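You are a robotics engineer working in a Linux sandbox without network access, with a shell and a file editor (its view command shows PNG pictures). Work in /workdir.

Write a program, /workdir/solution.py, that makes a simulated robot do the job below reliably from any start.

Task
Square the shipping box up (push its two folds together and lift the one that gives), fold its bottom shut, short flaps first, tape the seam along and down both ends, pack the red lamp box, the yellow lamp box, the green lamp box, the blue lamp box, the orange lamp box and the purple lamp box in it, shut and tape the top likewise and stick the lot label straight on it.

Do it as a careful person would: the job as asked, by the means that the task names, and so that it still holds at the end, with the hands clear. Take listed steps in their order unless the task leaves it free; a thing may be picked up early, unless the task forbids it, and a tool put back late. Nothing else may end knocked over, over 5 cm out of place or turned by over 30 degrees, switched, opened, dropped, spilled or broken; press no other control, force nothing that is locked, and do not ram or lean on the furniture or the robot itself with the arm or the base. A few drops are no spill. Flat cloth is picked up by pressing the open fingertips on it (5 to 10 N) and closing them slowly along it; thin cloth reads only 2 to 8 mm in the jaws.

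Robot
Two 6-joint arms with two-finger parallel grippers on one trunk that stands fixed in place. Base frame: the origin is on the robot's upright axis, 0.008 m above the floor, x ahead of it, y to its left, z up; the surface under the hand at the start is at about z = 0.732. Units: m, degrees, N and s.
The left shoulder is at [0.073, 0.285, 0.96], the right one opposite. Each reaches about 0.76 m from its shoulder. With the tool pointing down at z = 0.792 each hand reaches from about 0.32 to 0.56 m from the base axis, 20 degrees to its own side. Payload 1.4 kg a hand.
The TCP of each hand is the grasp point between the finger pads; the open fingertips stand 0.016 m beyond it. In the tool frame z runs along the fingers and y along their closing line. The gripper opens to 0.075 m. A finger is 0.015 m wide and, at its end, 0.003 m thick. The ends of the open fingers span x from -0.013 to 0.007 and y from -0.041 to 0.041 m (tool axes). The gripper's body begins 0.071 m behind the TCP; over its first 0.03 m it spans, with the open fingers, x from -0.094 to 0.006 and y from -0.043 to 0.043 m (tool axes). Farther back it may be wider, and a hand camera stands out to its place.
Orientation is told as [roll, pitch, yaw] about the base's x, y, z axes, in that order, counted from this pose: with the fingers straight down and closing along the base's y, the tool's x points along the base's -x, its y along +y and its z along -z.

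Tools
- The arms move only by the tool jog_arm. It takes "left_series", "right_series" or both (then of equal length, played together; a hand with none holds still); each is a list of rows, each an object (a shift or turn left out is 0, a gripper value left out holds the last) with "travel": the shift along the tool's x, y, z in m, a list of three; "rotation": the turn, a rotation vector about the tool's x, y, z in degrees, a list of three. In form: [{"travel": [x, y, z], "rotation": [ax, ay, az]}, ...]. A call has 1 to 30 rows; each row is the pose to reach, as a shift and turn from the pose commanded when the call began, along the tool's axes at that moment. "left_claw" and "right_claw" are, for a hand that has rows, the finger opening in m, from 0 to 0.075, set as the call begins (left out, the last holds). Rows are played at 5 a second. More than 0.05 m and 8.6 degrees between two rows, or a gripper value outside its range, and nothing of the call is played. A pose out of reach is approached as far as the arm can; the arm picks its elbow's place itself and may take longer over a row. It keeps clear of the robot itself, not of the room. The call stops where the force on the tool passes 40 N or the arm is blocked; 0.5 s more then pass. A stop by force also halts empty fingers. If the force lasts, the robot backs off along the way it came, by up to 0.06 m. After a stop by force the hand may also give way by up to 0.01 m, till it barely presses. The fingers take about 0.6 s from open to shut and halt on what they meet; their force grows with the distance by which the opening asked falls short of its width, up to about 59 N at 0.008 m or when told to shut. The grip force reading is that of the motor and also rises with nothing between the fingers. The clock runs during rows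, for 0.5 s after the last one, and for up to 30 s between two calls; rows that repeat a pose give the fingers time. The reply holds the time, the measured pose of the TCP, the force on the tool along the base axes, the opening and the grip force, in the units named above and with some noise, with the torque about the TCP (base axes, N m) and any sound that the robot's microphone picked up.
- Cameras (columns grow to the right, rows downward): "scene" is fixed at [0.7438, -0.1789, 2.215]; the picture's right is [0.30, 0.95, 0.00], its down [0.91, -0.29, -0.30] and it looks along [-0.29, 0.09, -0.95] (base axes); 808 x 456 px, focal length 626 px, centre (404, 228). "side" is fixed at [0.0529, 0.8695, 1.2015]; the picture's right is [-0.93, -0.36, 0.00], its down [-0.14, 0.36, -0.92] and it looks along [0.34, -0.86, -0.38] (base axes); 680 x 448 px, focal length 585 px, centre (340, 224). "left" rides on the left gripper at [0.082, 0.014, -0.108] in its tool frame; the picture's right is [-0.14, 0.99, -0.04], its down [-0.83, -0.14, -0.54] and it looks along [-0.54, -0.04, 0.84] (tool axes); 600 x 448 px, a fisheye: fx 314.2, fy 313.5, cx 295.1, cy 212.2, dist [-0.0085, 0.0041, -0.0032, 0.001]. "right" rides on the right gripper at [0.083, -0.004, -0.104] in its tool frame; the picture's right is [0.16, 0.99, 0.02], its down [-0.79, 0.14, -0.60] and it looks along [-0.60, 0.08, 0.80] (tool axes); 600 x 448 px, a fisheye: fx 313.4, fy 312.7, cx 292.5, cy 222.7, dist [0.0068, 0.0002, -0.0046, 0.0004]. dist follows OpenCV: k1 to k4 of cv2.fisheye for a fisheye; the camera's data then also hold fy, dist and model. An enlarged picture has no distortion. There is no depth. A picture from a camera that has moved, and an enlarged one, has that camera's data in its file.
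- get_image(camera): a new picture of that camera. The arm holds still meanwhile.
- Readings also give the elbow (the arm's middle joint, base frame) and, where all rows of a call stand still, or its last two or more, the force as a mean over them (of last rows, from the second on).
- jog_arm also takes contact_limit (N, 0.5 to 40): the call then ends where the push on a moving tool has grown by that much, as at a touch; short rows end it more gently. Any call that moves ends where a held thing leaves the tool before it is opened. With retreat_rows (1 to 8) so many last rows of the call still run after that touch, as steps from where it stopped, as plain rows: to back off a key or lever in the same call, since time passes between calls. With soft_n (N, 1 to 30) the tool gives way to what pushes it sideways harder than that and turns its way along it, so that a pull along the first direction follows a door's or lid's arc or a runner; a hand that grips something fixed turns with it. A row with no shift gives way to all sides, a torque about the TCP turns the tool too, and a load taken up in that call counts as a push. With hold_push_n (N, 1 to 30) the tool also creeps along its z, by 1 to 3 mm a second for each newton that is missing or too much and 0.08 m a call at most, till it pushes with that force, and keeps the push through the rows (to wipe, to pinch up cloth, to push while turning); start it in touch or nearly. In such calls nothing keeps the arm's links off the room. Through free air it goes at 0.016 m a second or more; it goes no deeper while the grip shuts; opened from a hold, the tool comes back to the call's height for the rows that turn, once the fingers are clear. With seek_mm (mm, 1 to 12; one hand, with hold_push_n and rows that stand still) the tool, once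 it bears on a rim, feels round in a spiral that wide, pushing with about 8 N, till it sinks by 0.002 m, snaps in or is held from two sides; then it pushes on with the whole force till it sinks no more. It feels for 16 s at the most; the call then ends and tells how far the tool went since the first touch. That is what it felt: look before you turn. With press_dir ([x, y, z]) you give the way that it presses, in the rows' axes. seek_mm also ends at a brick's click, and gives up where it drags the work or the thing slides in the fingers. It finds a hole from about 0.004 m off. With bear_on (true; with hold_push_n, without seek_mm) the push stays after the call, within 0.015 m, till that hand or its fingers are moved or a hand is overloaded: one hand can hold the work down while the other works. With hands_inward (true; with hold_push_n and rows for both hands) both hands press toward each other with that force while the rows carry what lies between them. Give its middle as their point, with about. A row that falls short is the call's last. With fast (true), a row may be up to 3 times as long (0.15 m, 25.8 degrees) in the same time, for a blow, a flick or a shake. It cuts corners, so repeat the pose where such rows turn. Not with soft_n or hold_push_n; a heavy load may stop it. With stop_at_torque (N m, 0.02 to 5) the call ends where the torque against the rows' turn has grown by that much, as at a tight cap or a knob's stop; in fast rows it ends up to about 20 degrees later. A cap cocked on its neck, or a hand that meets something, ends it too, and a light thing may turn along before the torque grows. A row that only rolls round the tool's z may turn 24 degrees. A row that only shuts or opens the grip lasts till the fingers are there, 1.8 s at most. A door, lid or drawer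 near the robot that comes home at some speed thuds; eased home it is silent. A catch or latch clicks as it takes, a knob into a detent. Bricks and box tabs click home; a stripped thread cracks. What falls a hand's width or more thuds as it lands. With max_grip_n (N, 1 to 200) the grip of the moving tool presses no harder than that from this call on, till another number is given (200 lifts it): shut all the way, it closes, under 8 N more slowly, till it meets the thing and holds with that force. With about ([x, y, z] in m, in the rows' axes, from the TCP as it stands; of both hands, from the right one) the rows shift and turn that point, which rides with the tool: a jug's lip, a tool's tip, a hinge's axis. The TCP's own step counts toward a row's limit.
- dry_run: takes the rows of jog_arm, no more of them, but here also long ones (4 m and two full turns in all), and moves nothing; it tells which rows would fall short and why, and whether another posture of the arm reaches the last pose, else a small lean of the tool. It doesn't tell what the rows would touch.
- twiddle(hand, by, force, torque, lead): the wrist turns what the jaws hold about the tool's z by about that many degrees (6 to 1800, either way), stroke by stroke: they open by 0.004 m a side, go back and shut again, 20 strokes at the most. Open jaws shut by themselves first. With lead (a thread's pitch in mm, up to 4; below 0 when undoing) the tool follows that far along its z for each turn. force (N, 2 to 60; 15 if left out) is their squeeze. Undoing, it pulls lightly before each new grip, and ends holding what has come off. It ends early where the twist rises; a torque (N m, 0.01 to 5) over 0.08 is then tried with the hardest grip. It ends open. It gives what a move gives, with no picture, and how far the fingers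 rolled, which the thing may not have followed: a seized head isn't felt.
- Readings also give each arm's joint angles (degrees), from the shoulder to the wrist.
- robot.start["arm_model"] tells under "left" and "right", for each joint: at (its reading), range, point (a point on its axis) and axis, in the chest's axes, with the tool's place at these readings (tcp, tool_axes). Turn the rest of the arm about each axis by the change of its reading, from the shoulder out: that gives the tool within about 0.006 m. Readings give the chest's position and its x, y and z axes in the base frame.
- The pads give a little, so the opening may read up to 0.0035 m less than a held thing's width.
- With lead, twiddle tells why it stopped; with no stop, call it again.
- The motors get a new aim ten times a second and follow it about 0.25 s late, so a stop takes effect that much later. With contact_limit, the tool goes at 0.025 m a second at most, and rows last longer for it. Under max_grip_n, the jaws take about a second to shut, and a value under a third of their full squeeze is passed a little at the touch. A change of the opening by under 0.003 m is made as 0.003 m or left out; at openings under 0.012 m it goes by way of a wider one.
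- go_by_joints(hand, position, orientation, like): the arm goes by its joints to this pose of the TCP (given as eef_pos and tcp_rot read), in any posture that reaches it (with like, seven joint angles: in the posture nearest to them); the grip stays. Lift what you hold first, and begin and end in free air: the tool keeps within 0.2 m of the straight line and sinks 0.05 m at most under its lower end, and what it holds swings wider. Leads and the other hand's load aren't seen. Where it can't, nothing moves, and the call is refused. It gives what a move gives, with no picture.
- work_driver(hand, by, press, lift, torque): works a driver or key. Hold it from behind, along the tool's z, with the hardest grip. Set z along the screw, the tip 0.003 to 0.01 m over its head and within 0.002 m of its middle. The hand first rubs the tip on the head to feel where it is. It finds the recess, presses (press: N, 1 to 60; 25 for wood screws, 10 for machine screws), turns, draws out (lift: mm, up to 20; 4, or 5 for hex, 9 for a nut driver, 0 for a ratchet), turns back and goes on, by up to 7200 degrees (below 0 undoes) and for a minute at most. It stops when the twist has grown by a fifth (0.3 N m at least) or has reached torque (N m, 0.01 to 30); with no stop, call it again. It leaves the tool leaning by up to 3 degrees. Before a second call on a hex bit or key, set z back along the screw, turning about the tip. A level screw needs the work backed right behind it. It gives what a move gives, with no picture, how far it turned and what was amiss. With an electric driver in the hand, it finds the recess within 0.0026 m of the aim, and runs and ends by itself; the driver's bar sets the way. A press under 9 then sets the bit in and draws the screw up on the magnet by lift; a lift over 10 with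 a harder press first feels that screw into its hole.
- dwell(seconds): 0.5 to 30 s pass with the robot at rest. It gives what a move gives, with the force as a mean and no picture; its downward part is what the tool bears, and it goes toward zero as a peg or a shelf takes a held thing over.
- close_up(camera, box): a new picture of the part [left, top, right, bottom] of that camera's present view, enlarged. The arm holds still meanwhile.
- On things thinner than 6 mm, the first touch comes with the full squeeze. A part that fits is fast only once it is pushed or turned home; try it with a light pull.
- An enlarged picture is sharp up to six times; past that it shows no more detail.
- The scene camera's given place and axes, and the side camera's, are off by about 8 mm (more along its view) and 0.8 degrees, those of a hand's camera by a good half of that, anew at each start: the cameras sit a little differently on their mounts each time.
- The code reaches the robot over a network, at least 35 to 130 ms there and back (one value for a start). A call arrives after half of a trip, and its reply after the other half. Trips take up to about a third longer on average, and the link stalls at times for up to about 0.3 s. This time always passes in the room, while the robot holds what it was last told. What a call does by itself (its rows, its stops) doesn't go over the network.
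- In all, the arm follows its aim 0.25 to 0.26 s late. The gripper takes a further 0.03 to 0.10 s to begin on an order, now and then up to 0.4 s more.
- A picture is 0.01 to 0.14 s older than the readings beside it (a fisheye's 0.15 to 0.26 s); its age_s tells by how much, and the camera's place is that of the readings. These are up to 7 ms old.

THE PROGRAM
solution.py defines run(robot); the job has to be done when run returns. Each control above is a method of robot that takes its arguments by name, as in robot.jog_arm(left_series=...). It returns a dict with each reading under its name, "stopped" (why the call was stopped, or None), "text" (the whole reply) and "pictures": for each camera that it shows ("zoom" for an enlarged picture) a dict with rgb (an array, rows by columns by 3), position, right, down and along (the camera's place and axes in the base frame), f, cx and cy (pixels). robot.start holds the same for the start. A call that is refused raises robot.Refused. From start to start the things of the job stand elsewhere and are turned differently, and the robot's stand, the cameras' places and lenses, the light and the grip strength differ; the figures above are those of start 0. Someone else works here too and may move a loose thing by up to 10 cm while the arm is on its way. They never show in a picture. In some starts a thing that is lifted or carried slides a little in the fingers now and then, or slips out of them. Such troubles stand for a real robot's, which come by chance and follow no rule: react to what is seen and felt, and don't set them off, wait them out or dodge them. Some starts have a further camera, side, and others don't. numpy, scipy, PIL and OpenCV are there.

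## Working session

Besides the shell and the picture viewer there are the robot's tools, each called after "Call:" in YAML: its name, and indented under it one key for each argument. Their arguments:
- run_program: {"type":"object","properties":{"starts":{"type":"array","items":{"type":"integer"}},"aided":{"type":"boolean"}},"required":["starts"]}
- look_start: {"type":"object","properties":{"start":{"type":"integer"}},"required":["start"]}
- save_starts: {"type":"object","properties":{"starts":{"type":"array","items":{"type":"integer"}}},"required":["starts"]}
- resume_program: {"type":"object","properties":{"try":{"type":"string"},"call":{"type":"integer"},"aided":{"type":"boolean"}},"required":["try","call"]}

Start 0 reads:
clock: 0.0
left_eef_pos: [0.2723, 0.0081, 0.9795]
left_tcp_rot: [0.4, 0.2, -0.2]
left_ft_force: [-0.4, 0.1, -0.1]
left_ft_torque: [0.02, 0.02, -0.01]
left_gripper_width: 0.0751
left_grasp_force: 0.1
left_joint angles: [48.8, 26.8, 0.0, 71.5, 82.1, 90.1, 48.6]
left_elbow: [0.152, 0.1949, 1.1961]
right_eef_pos: [0.3119, -0.3334, 0.9801]
right_tcp_rot: [0.3, -0.3, 0.4]
right_ft_force: [-0.2, 0.5, 0.4]
right_ft_torque: [0.03, 0.02, 0.01]
right_gripper_width: 0.0751
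right_grasp_force: 0.1
right_joint angles: [-6.6, 5.4, 0.0, 98.9, 75.5, 89.7, -7.0]
right_elbow: [0.1042, -0.3048, 1.223]
chest position: [0.0001, -0.0001, 0.96]
chest axes: [[1.0, -0.0003, 0.0], [0.0003, 1.0, 0.0], [0.0, 0.0, 1.0]]
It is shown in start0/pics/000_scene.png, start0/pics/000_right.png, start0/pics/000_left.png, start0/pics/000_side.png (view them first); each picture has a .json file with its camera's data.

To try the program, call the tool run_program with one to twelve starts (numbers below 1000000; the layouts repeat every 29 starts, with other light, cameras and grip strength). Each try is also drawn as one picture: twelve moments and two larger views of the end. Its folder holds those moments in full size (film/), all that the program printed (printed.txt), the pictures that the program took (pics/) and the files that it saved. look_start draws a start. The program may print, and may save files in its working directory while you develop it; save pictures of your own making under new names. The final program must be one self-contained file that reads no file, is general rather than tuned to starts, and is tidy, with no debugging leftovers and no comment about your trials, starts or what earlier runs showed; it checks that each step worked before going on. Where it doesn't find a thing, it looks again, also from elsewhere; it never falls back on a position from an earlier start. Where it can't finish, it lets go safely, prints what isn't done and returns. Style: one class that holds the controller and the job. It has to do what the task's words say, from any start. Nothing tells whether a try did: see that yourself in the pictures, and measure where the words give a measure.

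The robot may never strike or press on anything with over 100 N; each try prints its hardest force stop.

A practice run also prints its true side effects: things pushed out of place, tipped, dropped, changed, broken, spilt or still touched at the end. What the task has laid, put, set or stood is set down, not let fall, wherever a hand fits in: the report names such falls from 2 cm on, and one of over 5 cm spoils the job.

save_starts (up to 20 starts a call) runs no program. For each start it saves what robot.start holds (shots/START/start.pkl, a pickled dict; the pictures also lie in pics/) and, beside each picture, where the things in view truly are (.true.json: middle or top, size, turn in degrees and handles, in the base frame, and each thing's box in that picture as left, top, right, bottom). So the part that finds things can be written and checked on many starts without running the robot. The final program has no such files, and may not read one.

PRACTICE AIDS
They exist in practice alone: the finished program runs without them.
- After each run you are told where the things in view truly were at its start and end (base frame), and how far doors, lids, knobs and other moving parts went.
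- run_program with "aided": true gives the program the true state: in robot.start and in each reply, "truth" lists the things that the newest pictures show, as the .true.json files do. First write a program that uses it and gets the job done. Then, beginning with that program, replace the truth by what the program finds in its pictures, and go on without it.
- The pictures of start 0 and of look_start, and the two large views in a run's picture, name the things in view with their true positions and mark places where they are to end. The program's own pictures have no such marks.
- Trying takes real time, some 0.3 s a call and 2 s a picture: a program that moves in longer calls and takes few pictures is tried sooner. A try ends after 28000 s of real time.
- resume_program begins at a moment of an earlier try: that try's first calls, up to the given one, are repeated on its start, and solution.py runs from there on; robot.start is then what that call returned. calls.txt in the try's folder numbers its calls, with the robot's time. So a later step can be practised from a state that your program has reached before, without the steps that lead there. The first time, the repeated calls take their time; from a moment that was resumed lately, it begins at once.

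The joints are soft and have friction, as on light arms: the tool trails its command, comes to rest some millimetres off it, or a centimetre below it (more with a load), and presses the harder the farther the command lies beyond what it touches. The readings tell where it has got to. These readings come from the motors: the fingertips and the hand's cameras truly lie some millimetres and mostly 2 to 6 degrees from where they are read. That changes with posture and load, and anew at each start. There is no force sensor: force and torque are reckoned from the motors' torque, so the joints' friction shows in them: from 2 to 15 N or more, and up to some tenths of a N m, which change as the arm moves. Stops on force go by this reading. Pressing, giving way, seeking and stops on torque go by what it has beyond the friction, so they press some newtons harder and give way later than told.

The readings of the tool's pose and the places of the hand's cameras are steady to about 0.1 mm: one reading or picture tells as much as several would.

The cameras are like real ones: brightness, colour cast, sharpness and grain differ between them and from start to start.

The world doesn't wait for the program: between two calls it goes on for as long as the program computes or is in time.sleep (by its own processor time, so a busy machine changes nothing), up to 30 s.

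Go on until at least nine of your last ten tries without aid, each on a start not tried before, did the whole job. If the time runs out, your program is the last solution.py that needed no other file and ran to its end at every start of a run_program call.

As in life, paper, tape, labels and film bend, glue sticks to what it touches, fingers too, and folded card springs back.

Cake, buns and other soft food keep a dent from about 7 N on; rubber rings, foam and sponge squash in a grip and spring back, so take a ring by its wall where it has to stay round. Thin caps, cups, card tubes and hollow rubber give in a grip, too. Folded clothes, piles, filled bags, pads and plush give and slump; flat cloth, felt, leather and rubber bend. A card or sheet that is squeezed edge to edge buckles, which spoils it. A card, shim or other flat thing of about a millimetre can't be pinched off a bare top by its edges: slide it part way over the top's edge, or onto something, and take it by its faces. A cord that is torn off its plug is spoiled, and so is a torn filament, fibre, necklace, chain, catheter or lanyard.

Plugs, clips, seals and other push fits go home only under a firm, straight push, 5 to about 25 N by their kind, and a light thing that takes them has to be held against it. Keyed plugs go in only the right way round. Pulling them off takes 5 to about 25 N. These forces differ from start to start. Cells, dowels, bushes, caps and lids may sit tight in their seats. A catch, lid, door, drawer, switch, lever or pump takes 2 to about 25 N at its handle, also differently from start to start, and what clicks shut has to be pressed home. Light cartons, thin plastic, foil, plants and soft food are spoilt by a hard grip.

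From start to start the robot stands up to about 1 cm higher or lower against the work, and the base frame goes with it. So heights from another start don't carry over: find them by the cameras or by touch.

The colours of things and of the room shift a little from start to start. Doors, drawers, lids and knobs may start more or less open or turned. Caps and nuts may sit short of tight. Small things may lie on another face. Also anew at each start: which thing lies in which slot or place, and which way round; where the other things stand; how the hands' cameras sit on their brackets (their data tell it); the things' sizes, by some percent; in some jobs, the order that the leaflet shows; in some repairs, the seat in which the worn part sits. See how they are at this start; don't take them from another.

```bash
cd /workdir && ls -laR . | head -50 && for f in start0/pics/*.json; do echo $f; cat $f; echo; done; nproc; free -g; python3 --version
```

```text
.:
total 16
drwxr-xr-x  4 agent agent 4096 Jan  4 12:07 .
drwxr-xr-x 22 root  root  4096 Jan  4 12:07 ..
drwxr-xr-x  2 agent agent 4096 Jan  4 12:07 pics
drwxr-xr-x  3 agent agent 4096 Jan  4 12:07 start0

./pics:
total 8
drwxr-xr-x 2 agent agent 4096 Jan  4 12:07 .
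drwxr-xr-x 4 agent agent 4096 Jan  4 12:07 ..

./start0:
total 12
drwxr-xr-x 3 agent agent 4096 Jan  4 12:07 .
drwxr-xr-x 4 agent agent 4096 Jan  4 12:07 ..
drwxr-xr-x 2 agent agent 4096 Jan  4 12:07 pics

./start0/pics:
total 1708
drwxr-xr-x 2 agent agent   4096 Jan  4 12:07 .
drwxr-xr-x 3 agent agent   4096 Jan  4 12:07 ..
-rw-r--r-- 1 agent agent    275 Jan  1  1970 000_left.json
-rw-r--r-- 1 agent agent 394486 Jan  1  1970 000_left.png
-rw-r--r-- 1 agent agent    276 Jan  1  1970 000_right.json
-rw-r--r-- 1 agent agent 358535 Jan  1  1970 000_right.png
-rw-r--r-- 1 agent agent    196 Jan  1  1970 000_scene.json
-rw-r--r-- 1 agent agent 481133 Jan  1  1970 000_scene.png
-rw-r--r-- 1 agent agent    198 Jan  1  1970 000_side.json
-rw-r--r-- 1 agent agent 480758 Jan  1  1970 000_side.png
start0/pics/000_left.json
{"position": [0.1904, 0.0205, 1.0873], "right": [0.1402, 0.9888, 0.0517], "down": [0.8304, -0.1459, 0.5378], "along": [0.5393, -0.0324, -0.8415], "f": 314.2, "cx": 295.1, "cy": 212.2, "fy": 313.5, "dist": [-0.0085, 0.0041, -0.0032, 0.001], "model": "fisheye", "age_s": 0.183}
start0/pics/000_right.json
{"position": [0.2285, -0.3394, 1.0844], "right": [-0.1644, 0.9863, -0.0172], "down": [0.7835, 0.1413, 0.6051], "along": [0.5993, 0.0861, -0.7959], "f": 313.4, "cx": 292.5, "cy": 222.7, "fy": 312.7, "dist": [0.0068, 0.0002, -0.0046, 0.0004], "model": "fisheye", "age_s": 0.211}
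start0/pics/000_scene.json
{"position": [0.7438, -0.1789, 2.215], "right": [0.3038, 0.9527, 0.0], "down": [0.9088, -0.2898, -0.3002], "along": [-0.286, 0.0912, -0.9539], "f": 626.4, "cx": 404.0, "cy": 228.0, "age_s": 0.052}
start0/pics/000_side.json
{"position": [0.0529, 0.8695, 1.2015], "right": [-0.9311, -0.3649, 0.0], "down": [-0.1396, 0.3563, -0.9239], "along": [0.3371, -0.8602, -0.3827], "f": 585.1, "cx": 340.0, "cy": 224.0, "age_s": 0.04}
2
               total        used        free      shared  buff/cache   available
Mem:               3           0           3           0           0           3
Swap:              0           0           0
Python 3.13.15
```

View /workdir/start0/pics/000_scene.png

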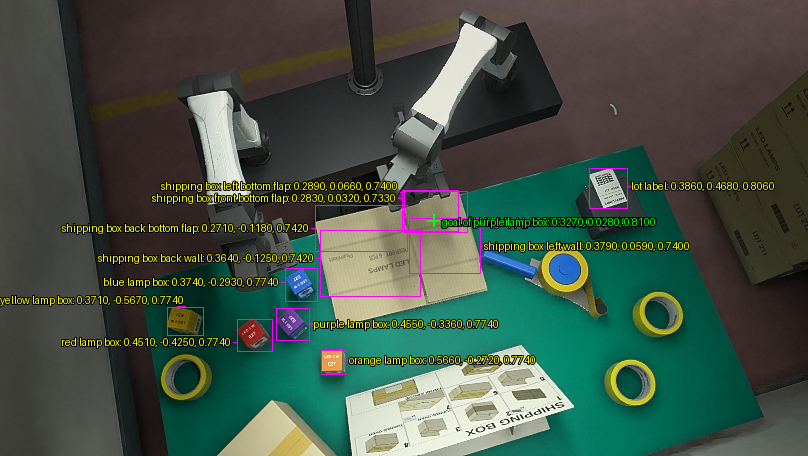

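View /workdir/start0/pics/000_side.png

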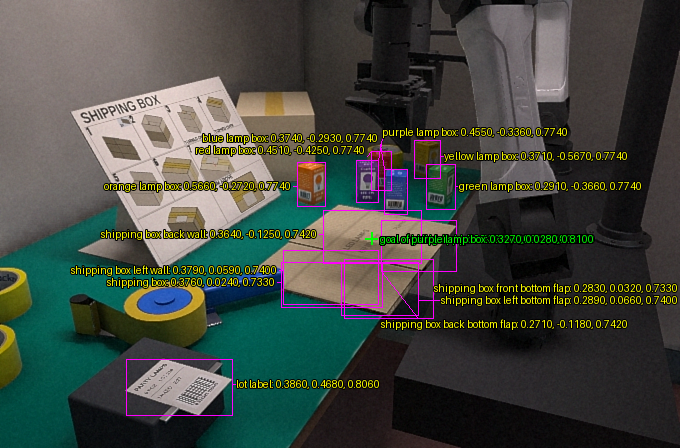

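View /workdir/start0/pics/000_left.png

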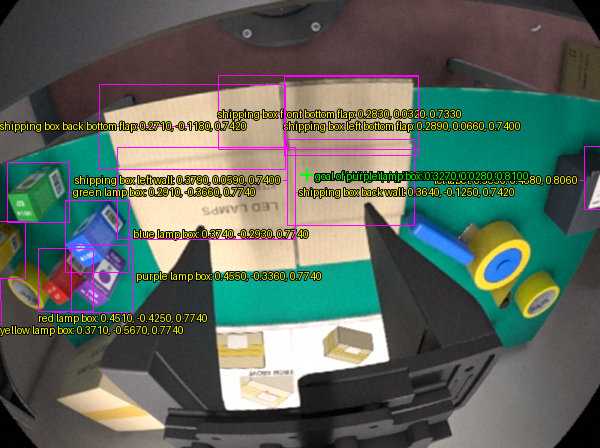

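View /workdir/start0/pics/000_right.png

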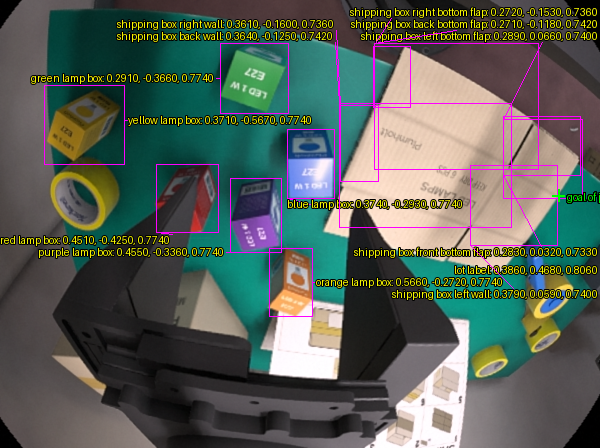

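Call:
save_starts:
  starts: [0,1,2,3,4,5,6,7,8,9,10,11,12,13,14,15,16,17,18,19]

```text
shots/0: start.pkl, pics/000_scene.true.json, pics/000_right.true.json, pics/000_left.true.json, pics/000_side.true.json
shots/1: start.pkl, pics/000_scene.true.json, pics/000_right.true.json, pics/000_left.true.json, pics/000_side.true.json
shots/2: start.pkl, pics/000_scene.true.json, pics/000_right.true.json, pics/000_left.true.json, pics/000_side.true.json
shots/3: start.pkl, pics/000_scene.true.json, pics/000_right.true.json, pics/000_left.true.json, pics/000_side.true.json
shots/4: start.pkl, pics/000_scene.true.json, pics/000_right.true.json, pics/000_left.true.json, pics/000_side.true.json
shots/5: start.pkl, pics/000_scene.true.json, pics/000_right.true.json, pics/000_left.true.json, pics/000_side.true.json
shots/6: start.pkl, pics/000_scene.true.json, pics/000_right.true.json, pics/000_left.true.json, pics/000_side.true.json
shots/7: start.pkl, pics/000_scene.true.json, pics/000_right.true.json, pics/000_left.true.json, pics/000_side.true.json
shots/8: start.pkl, pics/000_scene.true.json, pics/000_right.true.json, pics/000_left.true.json, pics/000_side.true.json
shots/9: start.pkl, pics/000_scene.true.json, pics/000_right.true.json, pics/000_left.true.json, pics/000_side.true.json
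shots/10: start.pkl, pics/000_scene.true.json, pics/000_right.true.json, pics/000_left.true.json, pics/000_side.true.json
shots/11: start.pkl, pics/000_scene.true.json, pics/000_right.true.json, pics/000_left.true.json, pics/000_side.true.json
shots/12: start.pkl, pics/000_scene.true.json, pics/000_right.true.json, pics/000_left.true.json, pics/000_side.true.json
shots/13: start.pkl, pics/000_scene.true.json, pics/000_right.true.json, pics/000_left.true.json, pics/000_side.true.json
shots/14: start.pkl, pics/000_scene.true.json, pics/000_right.true.json, pics/000_left.true.json, pics/000_side.true.json
shots/15: start.pkl, pics/000_scene.true.json, pics/000_right.true.json, pics/000_left.true.json, pics/000_side.true.json
shots/16: start.pkl, pics/000_scene.true.json, pics/000_right.true.json, pics/000_left.true.json, pics/000_side.true.json
shots/17: start.pkl, pics/000_scene.true.json, pics/000_right.true.json, pics/000_left.true.json, pics/000_side.true.json
shots/18: start.pkl, pics/000_scene.true.json, pics/000_right.true.json, pics/000_left.true.json, pics/000_side.true.json
shots/19: start.pkl, pics/000_scene.true.json, pics/000_right.true.json, pics/000_left.true.json, pics/000_side.true.json
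```

Call:
save_starts:
  starts: [20,21,22,23,24,25,26,27,28,29,30,31,32,33,34,35,36,37,38,39]

```text
shots/20: start.pkl, pics/000_scene.true.json, pics/000_right.true.json, pics/000_left.true.json, pics/000_side.true.json
shots/21: start.pkl, pics/000_scene.true.json, pics/000_right.true.json, pics/000_left.true.json, pics/000_side.true.json
shots/22: start.pkl, pics/000_scene.true.json, pics/000_right.true.json, pics/000_left.true.json, pics/000_side.true.json
shots/23: start.pkl, pics/000_scene.true.json, pics/000_right.true.json, pics/000_left.true.json, pics/000_side.true.json
shots/24: start.pkl, pics/000_scene.true.json, pics/000_right.true.json, pics/000_left.true.json, pics/000_side.true.json
shots/25: start.pkl, pics/000_scene.true.json, pics/000_right.true.json, pics/000_left.true.json, pics/000_side.true.json
shots/26: start.pkl, pics/000_scene.true.json, pics/000_right.true.json, pics/000_left.true.json, pics/000_side.true.json
shots/27: start.pkl, pics/000_scene.true.json, pics/000_right.true.json, pics/000_left.true.json, pics/000_side.true.json
shots/28: start.pkl, pics/000_scene.true.json, pics/000_right.true.json, pics/000_left.true.json, pics/000_side.true.json
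shots/29: start.pkl, pics/000_scene.true.json, pics/000_right.true.json, pics/000_left.true.json, pics/000_side.true.json
shots/30: start.pkl, pics/000_scene.true.json, pics/000_right.true.json, pics/000_left.true.json, pics/000_side.true.json
shots/31: start.pkl, pics/000_scene.true.json, pics/000_right.true.json, pics/000_left.true.json, pics/000_side.true.json
shots/32: start.pkl, pics/000_scene.true.json, pics/000_right.true.json, pics/000_left.true.json, pics/000_side.true.json
shots/33: start.pkl, pics/000_scene.true.json, pics/000_right.true.json, pics/000_left.true.json, pics/000_side.true.json
shots/34: start.pkl, pics/000_scene.true.json, pics/000_right.true.json, pics/000_left.true.json, pics/000_side.true.json
shots/35: start.pkl, pics/000_scene.true.json, pics/000_right.true.json, pics/000_left.true.json, pics/000_side.true.json
shots/36: start.pkl, pics/000_scene.true.json, pics/000_right.true.json, pics/000_left.true.json, pics/000_side.true.json
shots/37: start.pkl, pics/000_scene.true.json, pics/000_right.true.json, pics/000_left.true.json, pics/000_side.true.json
shots/38: start.pkl, pics/000_scene.true.json, pics/000_right.true.json, pics/000_left.true.json, pics/000_side.true.json
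shots/39: start.pkl, pics/000_scene.true.json, pics/000_right.true.json, pics/000_left.true.json, pics/000_side.true.json
```

```bash
cd /workdir && ls -la shots/0 shots/0/pics && python3 -c "
import pickle,pprint,numpy as np
s=pickle.load(open('shots/0/start.pkl','rb'))
for k,v in s.items():
    if k=='pictures':
        for c,p in v.items(): print(c,{a:(b.shape if a=='rgb' else b) for a,b in p.items()})
    else: print(k,':',v)
"; cat shots/0/pics/000_scene.true.json
```

```text
shots/0:
total 3568
drwxr-xr-x  3 agent agent    4096 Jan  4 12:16 .
drwxr-xr-x 42 agent agent    4096 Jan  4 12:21 ..
drwxr-xr-x  2 agent agent    4096 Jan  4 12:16 pics
-rw-r--r--  1 agent agent 3637293 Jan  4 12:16 start.pkl

shots/0/pics:
total 1732
drwxr-xr-x 2 agent agent   4096 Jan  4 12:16 .
drwxr-xr-x 3 agent agent   4096 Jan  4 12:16 ..
-rw-r--r-- 1 agent agent    275 Jan  1  1970 000_left.json
-rw-r--r-- 1 agent agent 399228 Jan  1  1970 000_left.png
-rw-r--r-- 1 agent agent   3079 Jan  1  1970 000_left.true.json
-rw-r--r-- 1 agent agent    276 Jan  1  1970 000_right.json
-rw-r--r-- 1 agent agent 350220 Jan  1  1970 000_right.png
-rw-r--r-- 1 agent agent   3173 Jan  1  1970 000_right.true.json
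-rw-r--r-- 1 agent agent    196 Jan  1  1970 000_scene.json
-rw-r--r-- 1 agent agent 486916 Jan  1  1970 000_scene.png
-rw-r--r-- 1 agent agent   3091 Jan  1  1970 000_scene.true.json
-rw-r--r-- 1 agent agent    198 Jan  1  1970 000_side.json
-rw-r--r-- 1 agent agent 491331 Jan  1  1970 000_side.png
-rw-r--r-- 1 agent agent   3149 Jan  1  1970 000_side.true.json
stopped : None
text : clock: 0.0
left_eef_pos: [0.2723, 0.0081, 0.9795]
left_tcp_rot: [0.4, 0.2, -0.2]
left_ft_force: [-0.4, 0.1, -0.1]
left_ft_torque: [0.02, 0.02, -0.01]
left_gripper_width: 0.0751
left_grasp_force: 0.1
left_joint angles: [48.8, 26.8, 0.0, 71.5, 82.1, 90.1, 48.6]
left_elbow: [0.152, 0.1949, 1.1961]
right_eef_pos: [0.3119, -0.3334, 0.9801]
right_tcp_rot: [0.3, -0.3, 0.4]
right_ft_force: [-0.2, 0.5, 0.4]
right_ft_torque: [0.03, 0.02, 0.01]
right_gripper_width: 0.0751
right_grasp_force: 0.1
right_joint angles: [-6.6, 5.4, 0.0, 98.9, 75.5, 89.7, -7.0]
right_elbow: [0.1042, -0.3048, 1.223]
chest position: [0.0001, -0.0001, 0.96]
chest axes: [[1.0, -0.0003, 0.0], [0.0003, 1.0, 0.0], [0.0, 0.0, 1.0]]
clock : 0.0
left_eef_pos : [0.2723, 0.0081, 0.9795]
left_tcp_rot : [0.4, 0.2, -0.2]
left_ft_force : [-0.4, 0.1, -0.1]
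left_ft_torque : [0.02, 0.02, -0.01]
left_gripper_width : 0.0751
left_grasp_force : 0.1
left_joint angles : [48.8, 26.8, 0.0, 71.5, 82.1, 90.1, 48.6]
left_elbow : [0.152, 0.1949, 1.1961]
right_eef_pos : [0.3119, -0.3334, 0.9801]
right_tcp_rot : [0.3, -0.3, 0.4]
right_ft_force : [-0.2, 0.5, 0.4]
right_ft_torque : [0.03, 0.02, 0.01]
right_gripper_width : 0.0751
right_grasp_force : 0.1
right_joint angles : [-6.6, 5.4, 0.0, 98.9, 75.5, 89.7, -7.0]
right_elbow : [0.1042, -0.3048, 1.223]
chest position : [0.0001, -0.0001, 0.96]
chest axes : [[1.0, -0.0003, 0.0], [0.0003, 1.0, 0.0], [0.0, 0.0, 1.0]]
scene {'position': array([ 0.7438, -0.1789,  2.215 ]), 'right': array([0.3038, 0.9527, 0.    ]), 'down': array([ 0.9088, -0.2898, -0.3002]), 'along': array([-0.286 ,  0.0912, -0.9539]), 'f': 626.4, 'cx': 404.0, 'cy': 228.0, 'age_s': 0.052, 'rgb': (456, 808, 3)}
right {'position': array([ 0.2285, -0.3394,  1.0844]), 'right': array([-0.1644,  0.9863, -0.0172]), 'down': array([0.7835, 0.1413, 0.6051]), 'along': array([ 0.5993,  0.0861, -0.7959]), 'f': 313.4, 'cx': 292.5, 'cy': 222.7, 'fy': 312.7, 'dist': array([ 0.0068,  0.0002, -0.0046,  0.0004]), 'model': 'fisheye', 'age_s': 0.211, 'rgb': (448, 600, 3)}
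left {'position': array([0.1904, 0.0205, 1.0873]), 'right': array([0.1402, 0.9888, 0.0517]), 'down': array([ 0.8304, -0.1459,  0.5378]), 'along': array([ 0.5393, -0.0324, -0.8415]), 'f': 314.2, 'cx': 295.1, 'cy': 212.2, 'fy': 313.5, 'dist': array([-0.0085,  0.0041, -0.0032,  0.001 ]), 'model': 'fisheye', 'age_s': 0.183, 'rgb': (448, 600, 3)}
side {'position': array([0.0529, 0.8695, 1.2015]), 'right': array([-0.9311, -0.3649,  0.    ]), 'down': array([-0.1396,  0.3563, -0.9239]), 'along': array([ 0.3371, -0.8602, -0.3827]), 'f': 585.1, 'cx': 340.0, 'cy': 224.0, 'age_s': 0.04, 'rgb': (448, 680, 3)}
arm_model : {'left': {'at': [48.82, 26.81, 0.0, 71.49, 82.11, 90.15, 48.63], 'range': [[-148.0, 173.0], [-88.0, 118.0], [0.0, 0.0], [2.0, 175.0], [-88.0, 88.0], [2.0, 178.0], [-118.0, 118.0]], 'point': [[0.06, 0.3, -0.0409], [0.0732, 0.2849, 0.0], [0.0732, 0.2849, 0.0], [0.1515, 0.1953, 0.2356], [0.3169, 0.0064, 0.2597], [0.3426, -0.023, 0.1854], [0.3165, 0.007, 0.1504]], 'axis': [[0.0, 0.0, -1.0], [0.7526, 0.6585, 0.0], [0.0, 0.0, 0.0], [0.7526, 0.6585, 0.0], [0.7526, 0.6585, 0.0], [0.6585, -0.7526, -0.0071], [0.0027, -0.007, 1.0]], 'slides': [False, False, False, False, False, False, False], 'tcp': [0.2721, 0.0081, 0.0195], 'tool_axes': [[-1.0, 0.0033, 0.0027], [0.0033, 1.0, 0.007], [-0.0027, 0.007, -1.0]]}, 'right': {'at': [-6.58, 5.36, 0.0, 98.94, 75.48, 89.7, -6.98], 'range': [[-148.0, 173.0], [-88.0, 118.0], [0.0, 0.0], [2.0, 175.0], [-88.0, 88.0], [2.0, 178.0], [-118.0, 118.0]], 'point': [[0.06, -0.3, -0.0409], [0.0799, -0.3023, 0.0], [0.0799, -0.3023, 0.0], [0.1044, -0.3051, 0.2628], [0.355, -0.334, 0.2604], [0.3945, -0.3386, 0.1866], [0.3554, -0.3339, 0.1511]], 'axis': [[0.0, 0.0, 1.0], [0.1145, 0.9934, 0.0], [0.0, 0.0, 0.0], [0.1145, 0.9934, 0.0], [0.1145, 0.9934, 0.0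], [-0.9934, 0.1145, -0.0038], [0.0044, 0.0047, -1.0]], 'slides': [False, False, False, False, False, False, False], 'tcp': [0.312, -0.3336, 0.02], 'tool_axes': [[-1.0, -0.007, -0.0044], [-0.007, 1.0, 0.0047], [0.0044, 0.0047, -1.0]]}}
{"time_s": 0.0, "things": [{"name": "shipping box", "centre": [0.376, 0.024, 0.733], "size": [0.22, 0.111, 0.004], "yaw": -95.0, "tilt": 0, "foot_top_z": [0.731, 0.735]}, {"name": "red lamp box", "centre": [0.451, -0.425, 0.774], "size": [0.044, 0.044, 0.085], "yaw": 109.0, "tilt": 0, "foot_top_z": [0.731, 0.816], "box": [237, 319, 272, 351]}, {"name": "shipping box inside", "top": [0.327, 0.028, 0.81], "size": [0.208, 0.138], "yaw": -95.0}, {"name": "yellow lamp box", "centre": [0.371, -0.567, 0.774], "size": [0.044, 0.044, 0.085], "yaw": -118.0, "tilt": 0, "foot_top_z": [0.731, 0.816], "box": [167, 307, 203, 335]}, {"name": "green lamp box", "centre": [0.291, -0.366, 0.774], "size": [0.044, 0.044, 0.085], "yaw": -100.0, "tilt": 0, "foot_top_z": [0.731, 0.817]}, {"name": "blue lamp box", "centre": [0.374, -0.293, 0.774], "size": [0.044, 0.044, 0.085], "yaw": -75.0, "tilt": 0, "foot_top_z": [0.731, 0.816], "box": [285, 268, 317, 301]}, {"name": "orange lamp box", "centre": [0.566, -0.272, 0.774], "size": [0.044, 0.044, 0.085], "yaw": 73.0, "tilt": 0, "foot_top_z": [0.731, 0.816], "box": [321, 350, 345, 374]}, {"name": "purple lamp box", "centre": [0.455, -0.336, 0.774], "size": [0.044, 0.044, 0.085], "yaw": -155.0, "tilt": 0, "foot_top_z": [0.731, 0.816], "box": [276, 308, 309, 340]}, {"name": "lot label", "centre": [0.386, 0.468, 0.806], "size": [0.06, 0.09, 0.0], "yaw": -91.0, "tilt": 0, "foot_top_z": [0.806, 0.807], "box": [589, 168, 627, 208]}, {"name": "shipping box front bottom flap", "centre": [0.283, 0.032, 0.733], "handles": [[0.256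, 0.07, 0.733]], "moves": "turns", "axis": [0.08, 1.0, 0.0], "pivot": [0.321, 0.029, 0.733], "now": 0.0, "shut_open": [90.0, 0.0], "box": [402, 190, 458, 231]}, {"name": "shipping box left bottom flap", "centre": [0.289, 0.066, 0.74], "handles": [[0.258, 0.045, 0.741]], "moves": "turns", "axis": [-0.08, -1.0, 0.03], "pivot": [0.327, 0.063, 0.74], "now": 0.0, "shut_open": [90.0, 0.0], "box": [404, 191, 467, 232]}, {"name": "shipping box back bottom flap", "centre": [0.271, -0.118, 0.742], "handles": [[0.238, -0.151, 0.742]], "moves": "turns", "axis": [-0.08, -1.0, 0.0], "pivot": [0.309, -0.121, 0.742], "now": 0.0, "shut_open": [90.0, 0.0], "box": [315, 205, 407, 251]}, {"name": "shipping box left wall", "centre": [0.379, 0.059, 0.74], "moves": "turns", "axis": [-1.0, 0.08, 0.0], "pivot": [0.373, -0.016, 0.741], "now": 2.0, "shut_open": [90.0, 0.0], "box": [409, 218, 480, 273]}, {"name": "shipping box back wall", "centre": [0.364, -0.125, 0.742], "moves": "turns", "axis": [-1.0, 0.08, 0.0], "pivot": [0.355, -0.235, 0.74], "now": 178.0, "shut_open": [90.0, 0.0], "box": [320, 230, 420, 296]}, {"name": "shipping box right bottom flap", "centre": [0.272, -0.153, 0.736], "handles": [[0.244, -0.127, 0.735]], "moves": "turns", "axis": [0.08, 1.0, -0.03], "pivot": [0.31, -0.156, 0.736], "now": -0.0, "shut_open": [90.0, 0.0]}, {"name": "shipping box right wall", "centre": [0.361, -0.16, 0.736], "moves": "turns", "axis": [-1.0, 0.08, 0.0], "pivot": [0.367, -0.085, 0.735], "now": 2.0, "shut_open": [90.0, 0.0]}]}
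```

```bash
cd /workdir && mkdir -p tools view && cat > tools/mont.py <<'E'
import sys,cv2,numpy as np
def mont(files,cols,out,scale=1.0,labels=None):
    ims=[cv2.imread(f) if isinstance(f,str) else f for f in files]
    ims=[cv2.resize(i,None,fx=scale,fy=scale,interpolation=cv2.INTER_AREA if scale<1 else cv2.INTER_CUBIC) for i in ims]
    h=max(i.shape[0] for i in ims);w=max(i.shape[1] for i in ims)
    rows=(len(ims)+cols-1)//cols
    M=np.zeros((rows*h,cols*w,3),np.uint8)
    for k,i in enumerate(ims):
        r,c=divmod(k,cols);M[r*h:r*h+i.shape[0],c*w:c*w+i.shape[1]]=i
        lab=labels[k] if labels else (files[k][-28:] if isinstance(files[k],str) else str(k))
        cv2.putText(M,lab,(c*w+4,r*h+14),0,0.45,(0,255,255),1,cv2.LINE_AA)
    cv2.imwrite(out,M)
if __name__=='__main__':
    mont(sys.argv[4:],int(sys.argv[2]),sys.argv[1],float(sys.argv[3]))
E
python3 tools/mont.py view/a.png 3 0.8 shots/{0,1,2,3,4,5,6,7,8,9,10,11}/pics/000_scene.png
python3 - <<'E'
import json,pickle,numpy as np
for s in range(40):
    T={}
    for c in ['scene','left','right','side']:
        try:
            for t in json.load(open(f'/workdir/shots/{s}/pics/000_{c}.true.json'))['things']: T[t['name']]=t
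        except Exception as e: print(e)
    b=T['shipping box'];i=T['shipping box inside'];l=T.get('lot label',{})
    print(s,b['centre'],b['size'],b['yaw'],i['top'],i['size'],'|',l.get('centre'),l.get('size'),l.get('yaw'),'|',T['red lamp box']['size'],T['shipping box left wall']['now'])
print(sorted(T))
E
```

```text
0 [0.376, 0.024, 0.733] [0.22, 0.111, 0.004] -95.0 [0.327, 0.028, 0.81] [0.208, 0.138] | [0.386, 0.468, 0.806] [0.06, 0.09, 0.0] -91.0 | [0.044, 0.044, 0.085] 2.0
1 [0.448, 0.016, 0.74] [0.22, 0.111, 0.004] -78.0 [0.399, 0.007, 0.816] [0.208, 0.138] | [0.416, 0.466, 0.813] [0.06, 0.09, 0.0] -91.0 | [0.048, 0.048, 0.083] 2.0
2 [0.429, 0.145, 0.745] [0.22, 0.111, 0.004] -77.0 [0.38, 0.134, 0.822] [0.208, 0.138] | [0.554, 0.525, 0.818] [0.06, 0.09, 0.0] -90.0 | [0.048, 0.048, 0.084] 2.0
3 [0.472, 0.069, 0.735] [0.22, 0.111, 0.004] -88.0 [0.423, 0.068, 0.811] [0.208, 0.138] | [0.499, 0.501, 0.808] [0.06, 0.09, 0.0] -67.0 | [0.046, 0.046, 0.088] 2.0Traceback (most recent call last):
  File "<stdin>", line 8, in <module>
KeyError: 'shipping box'
```

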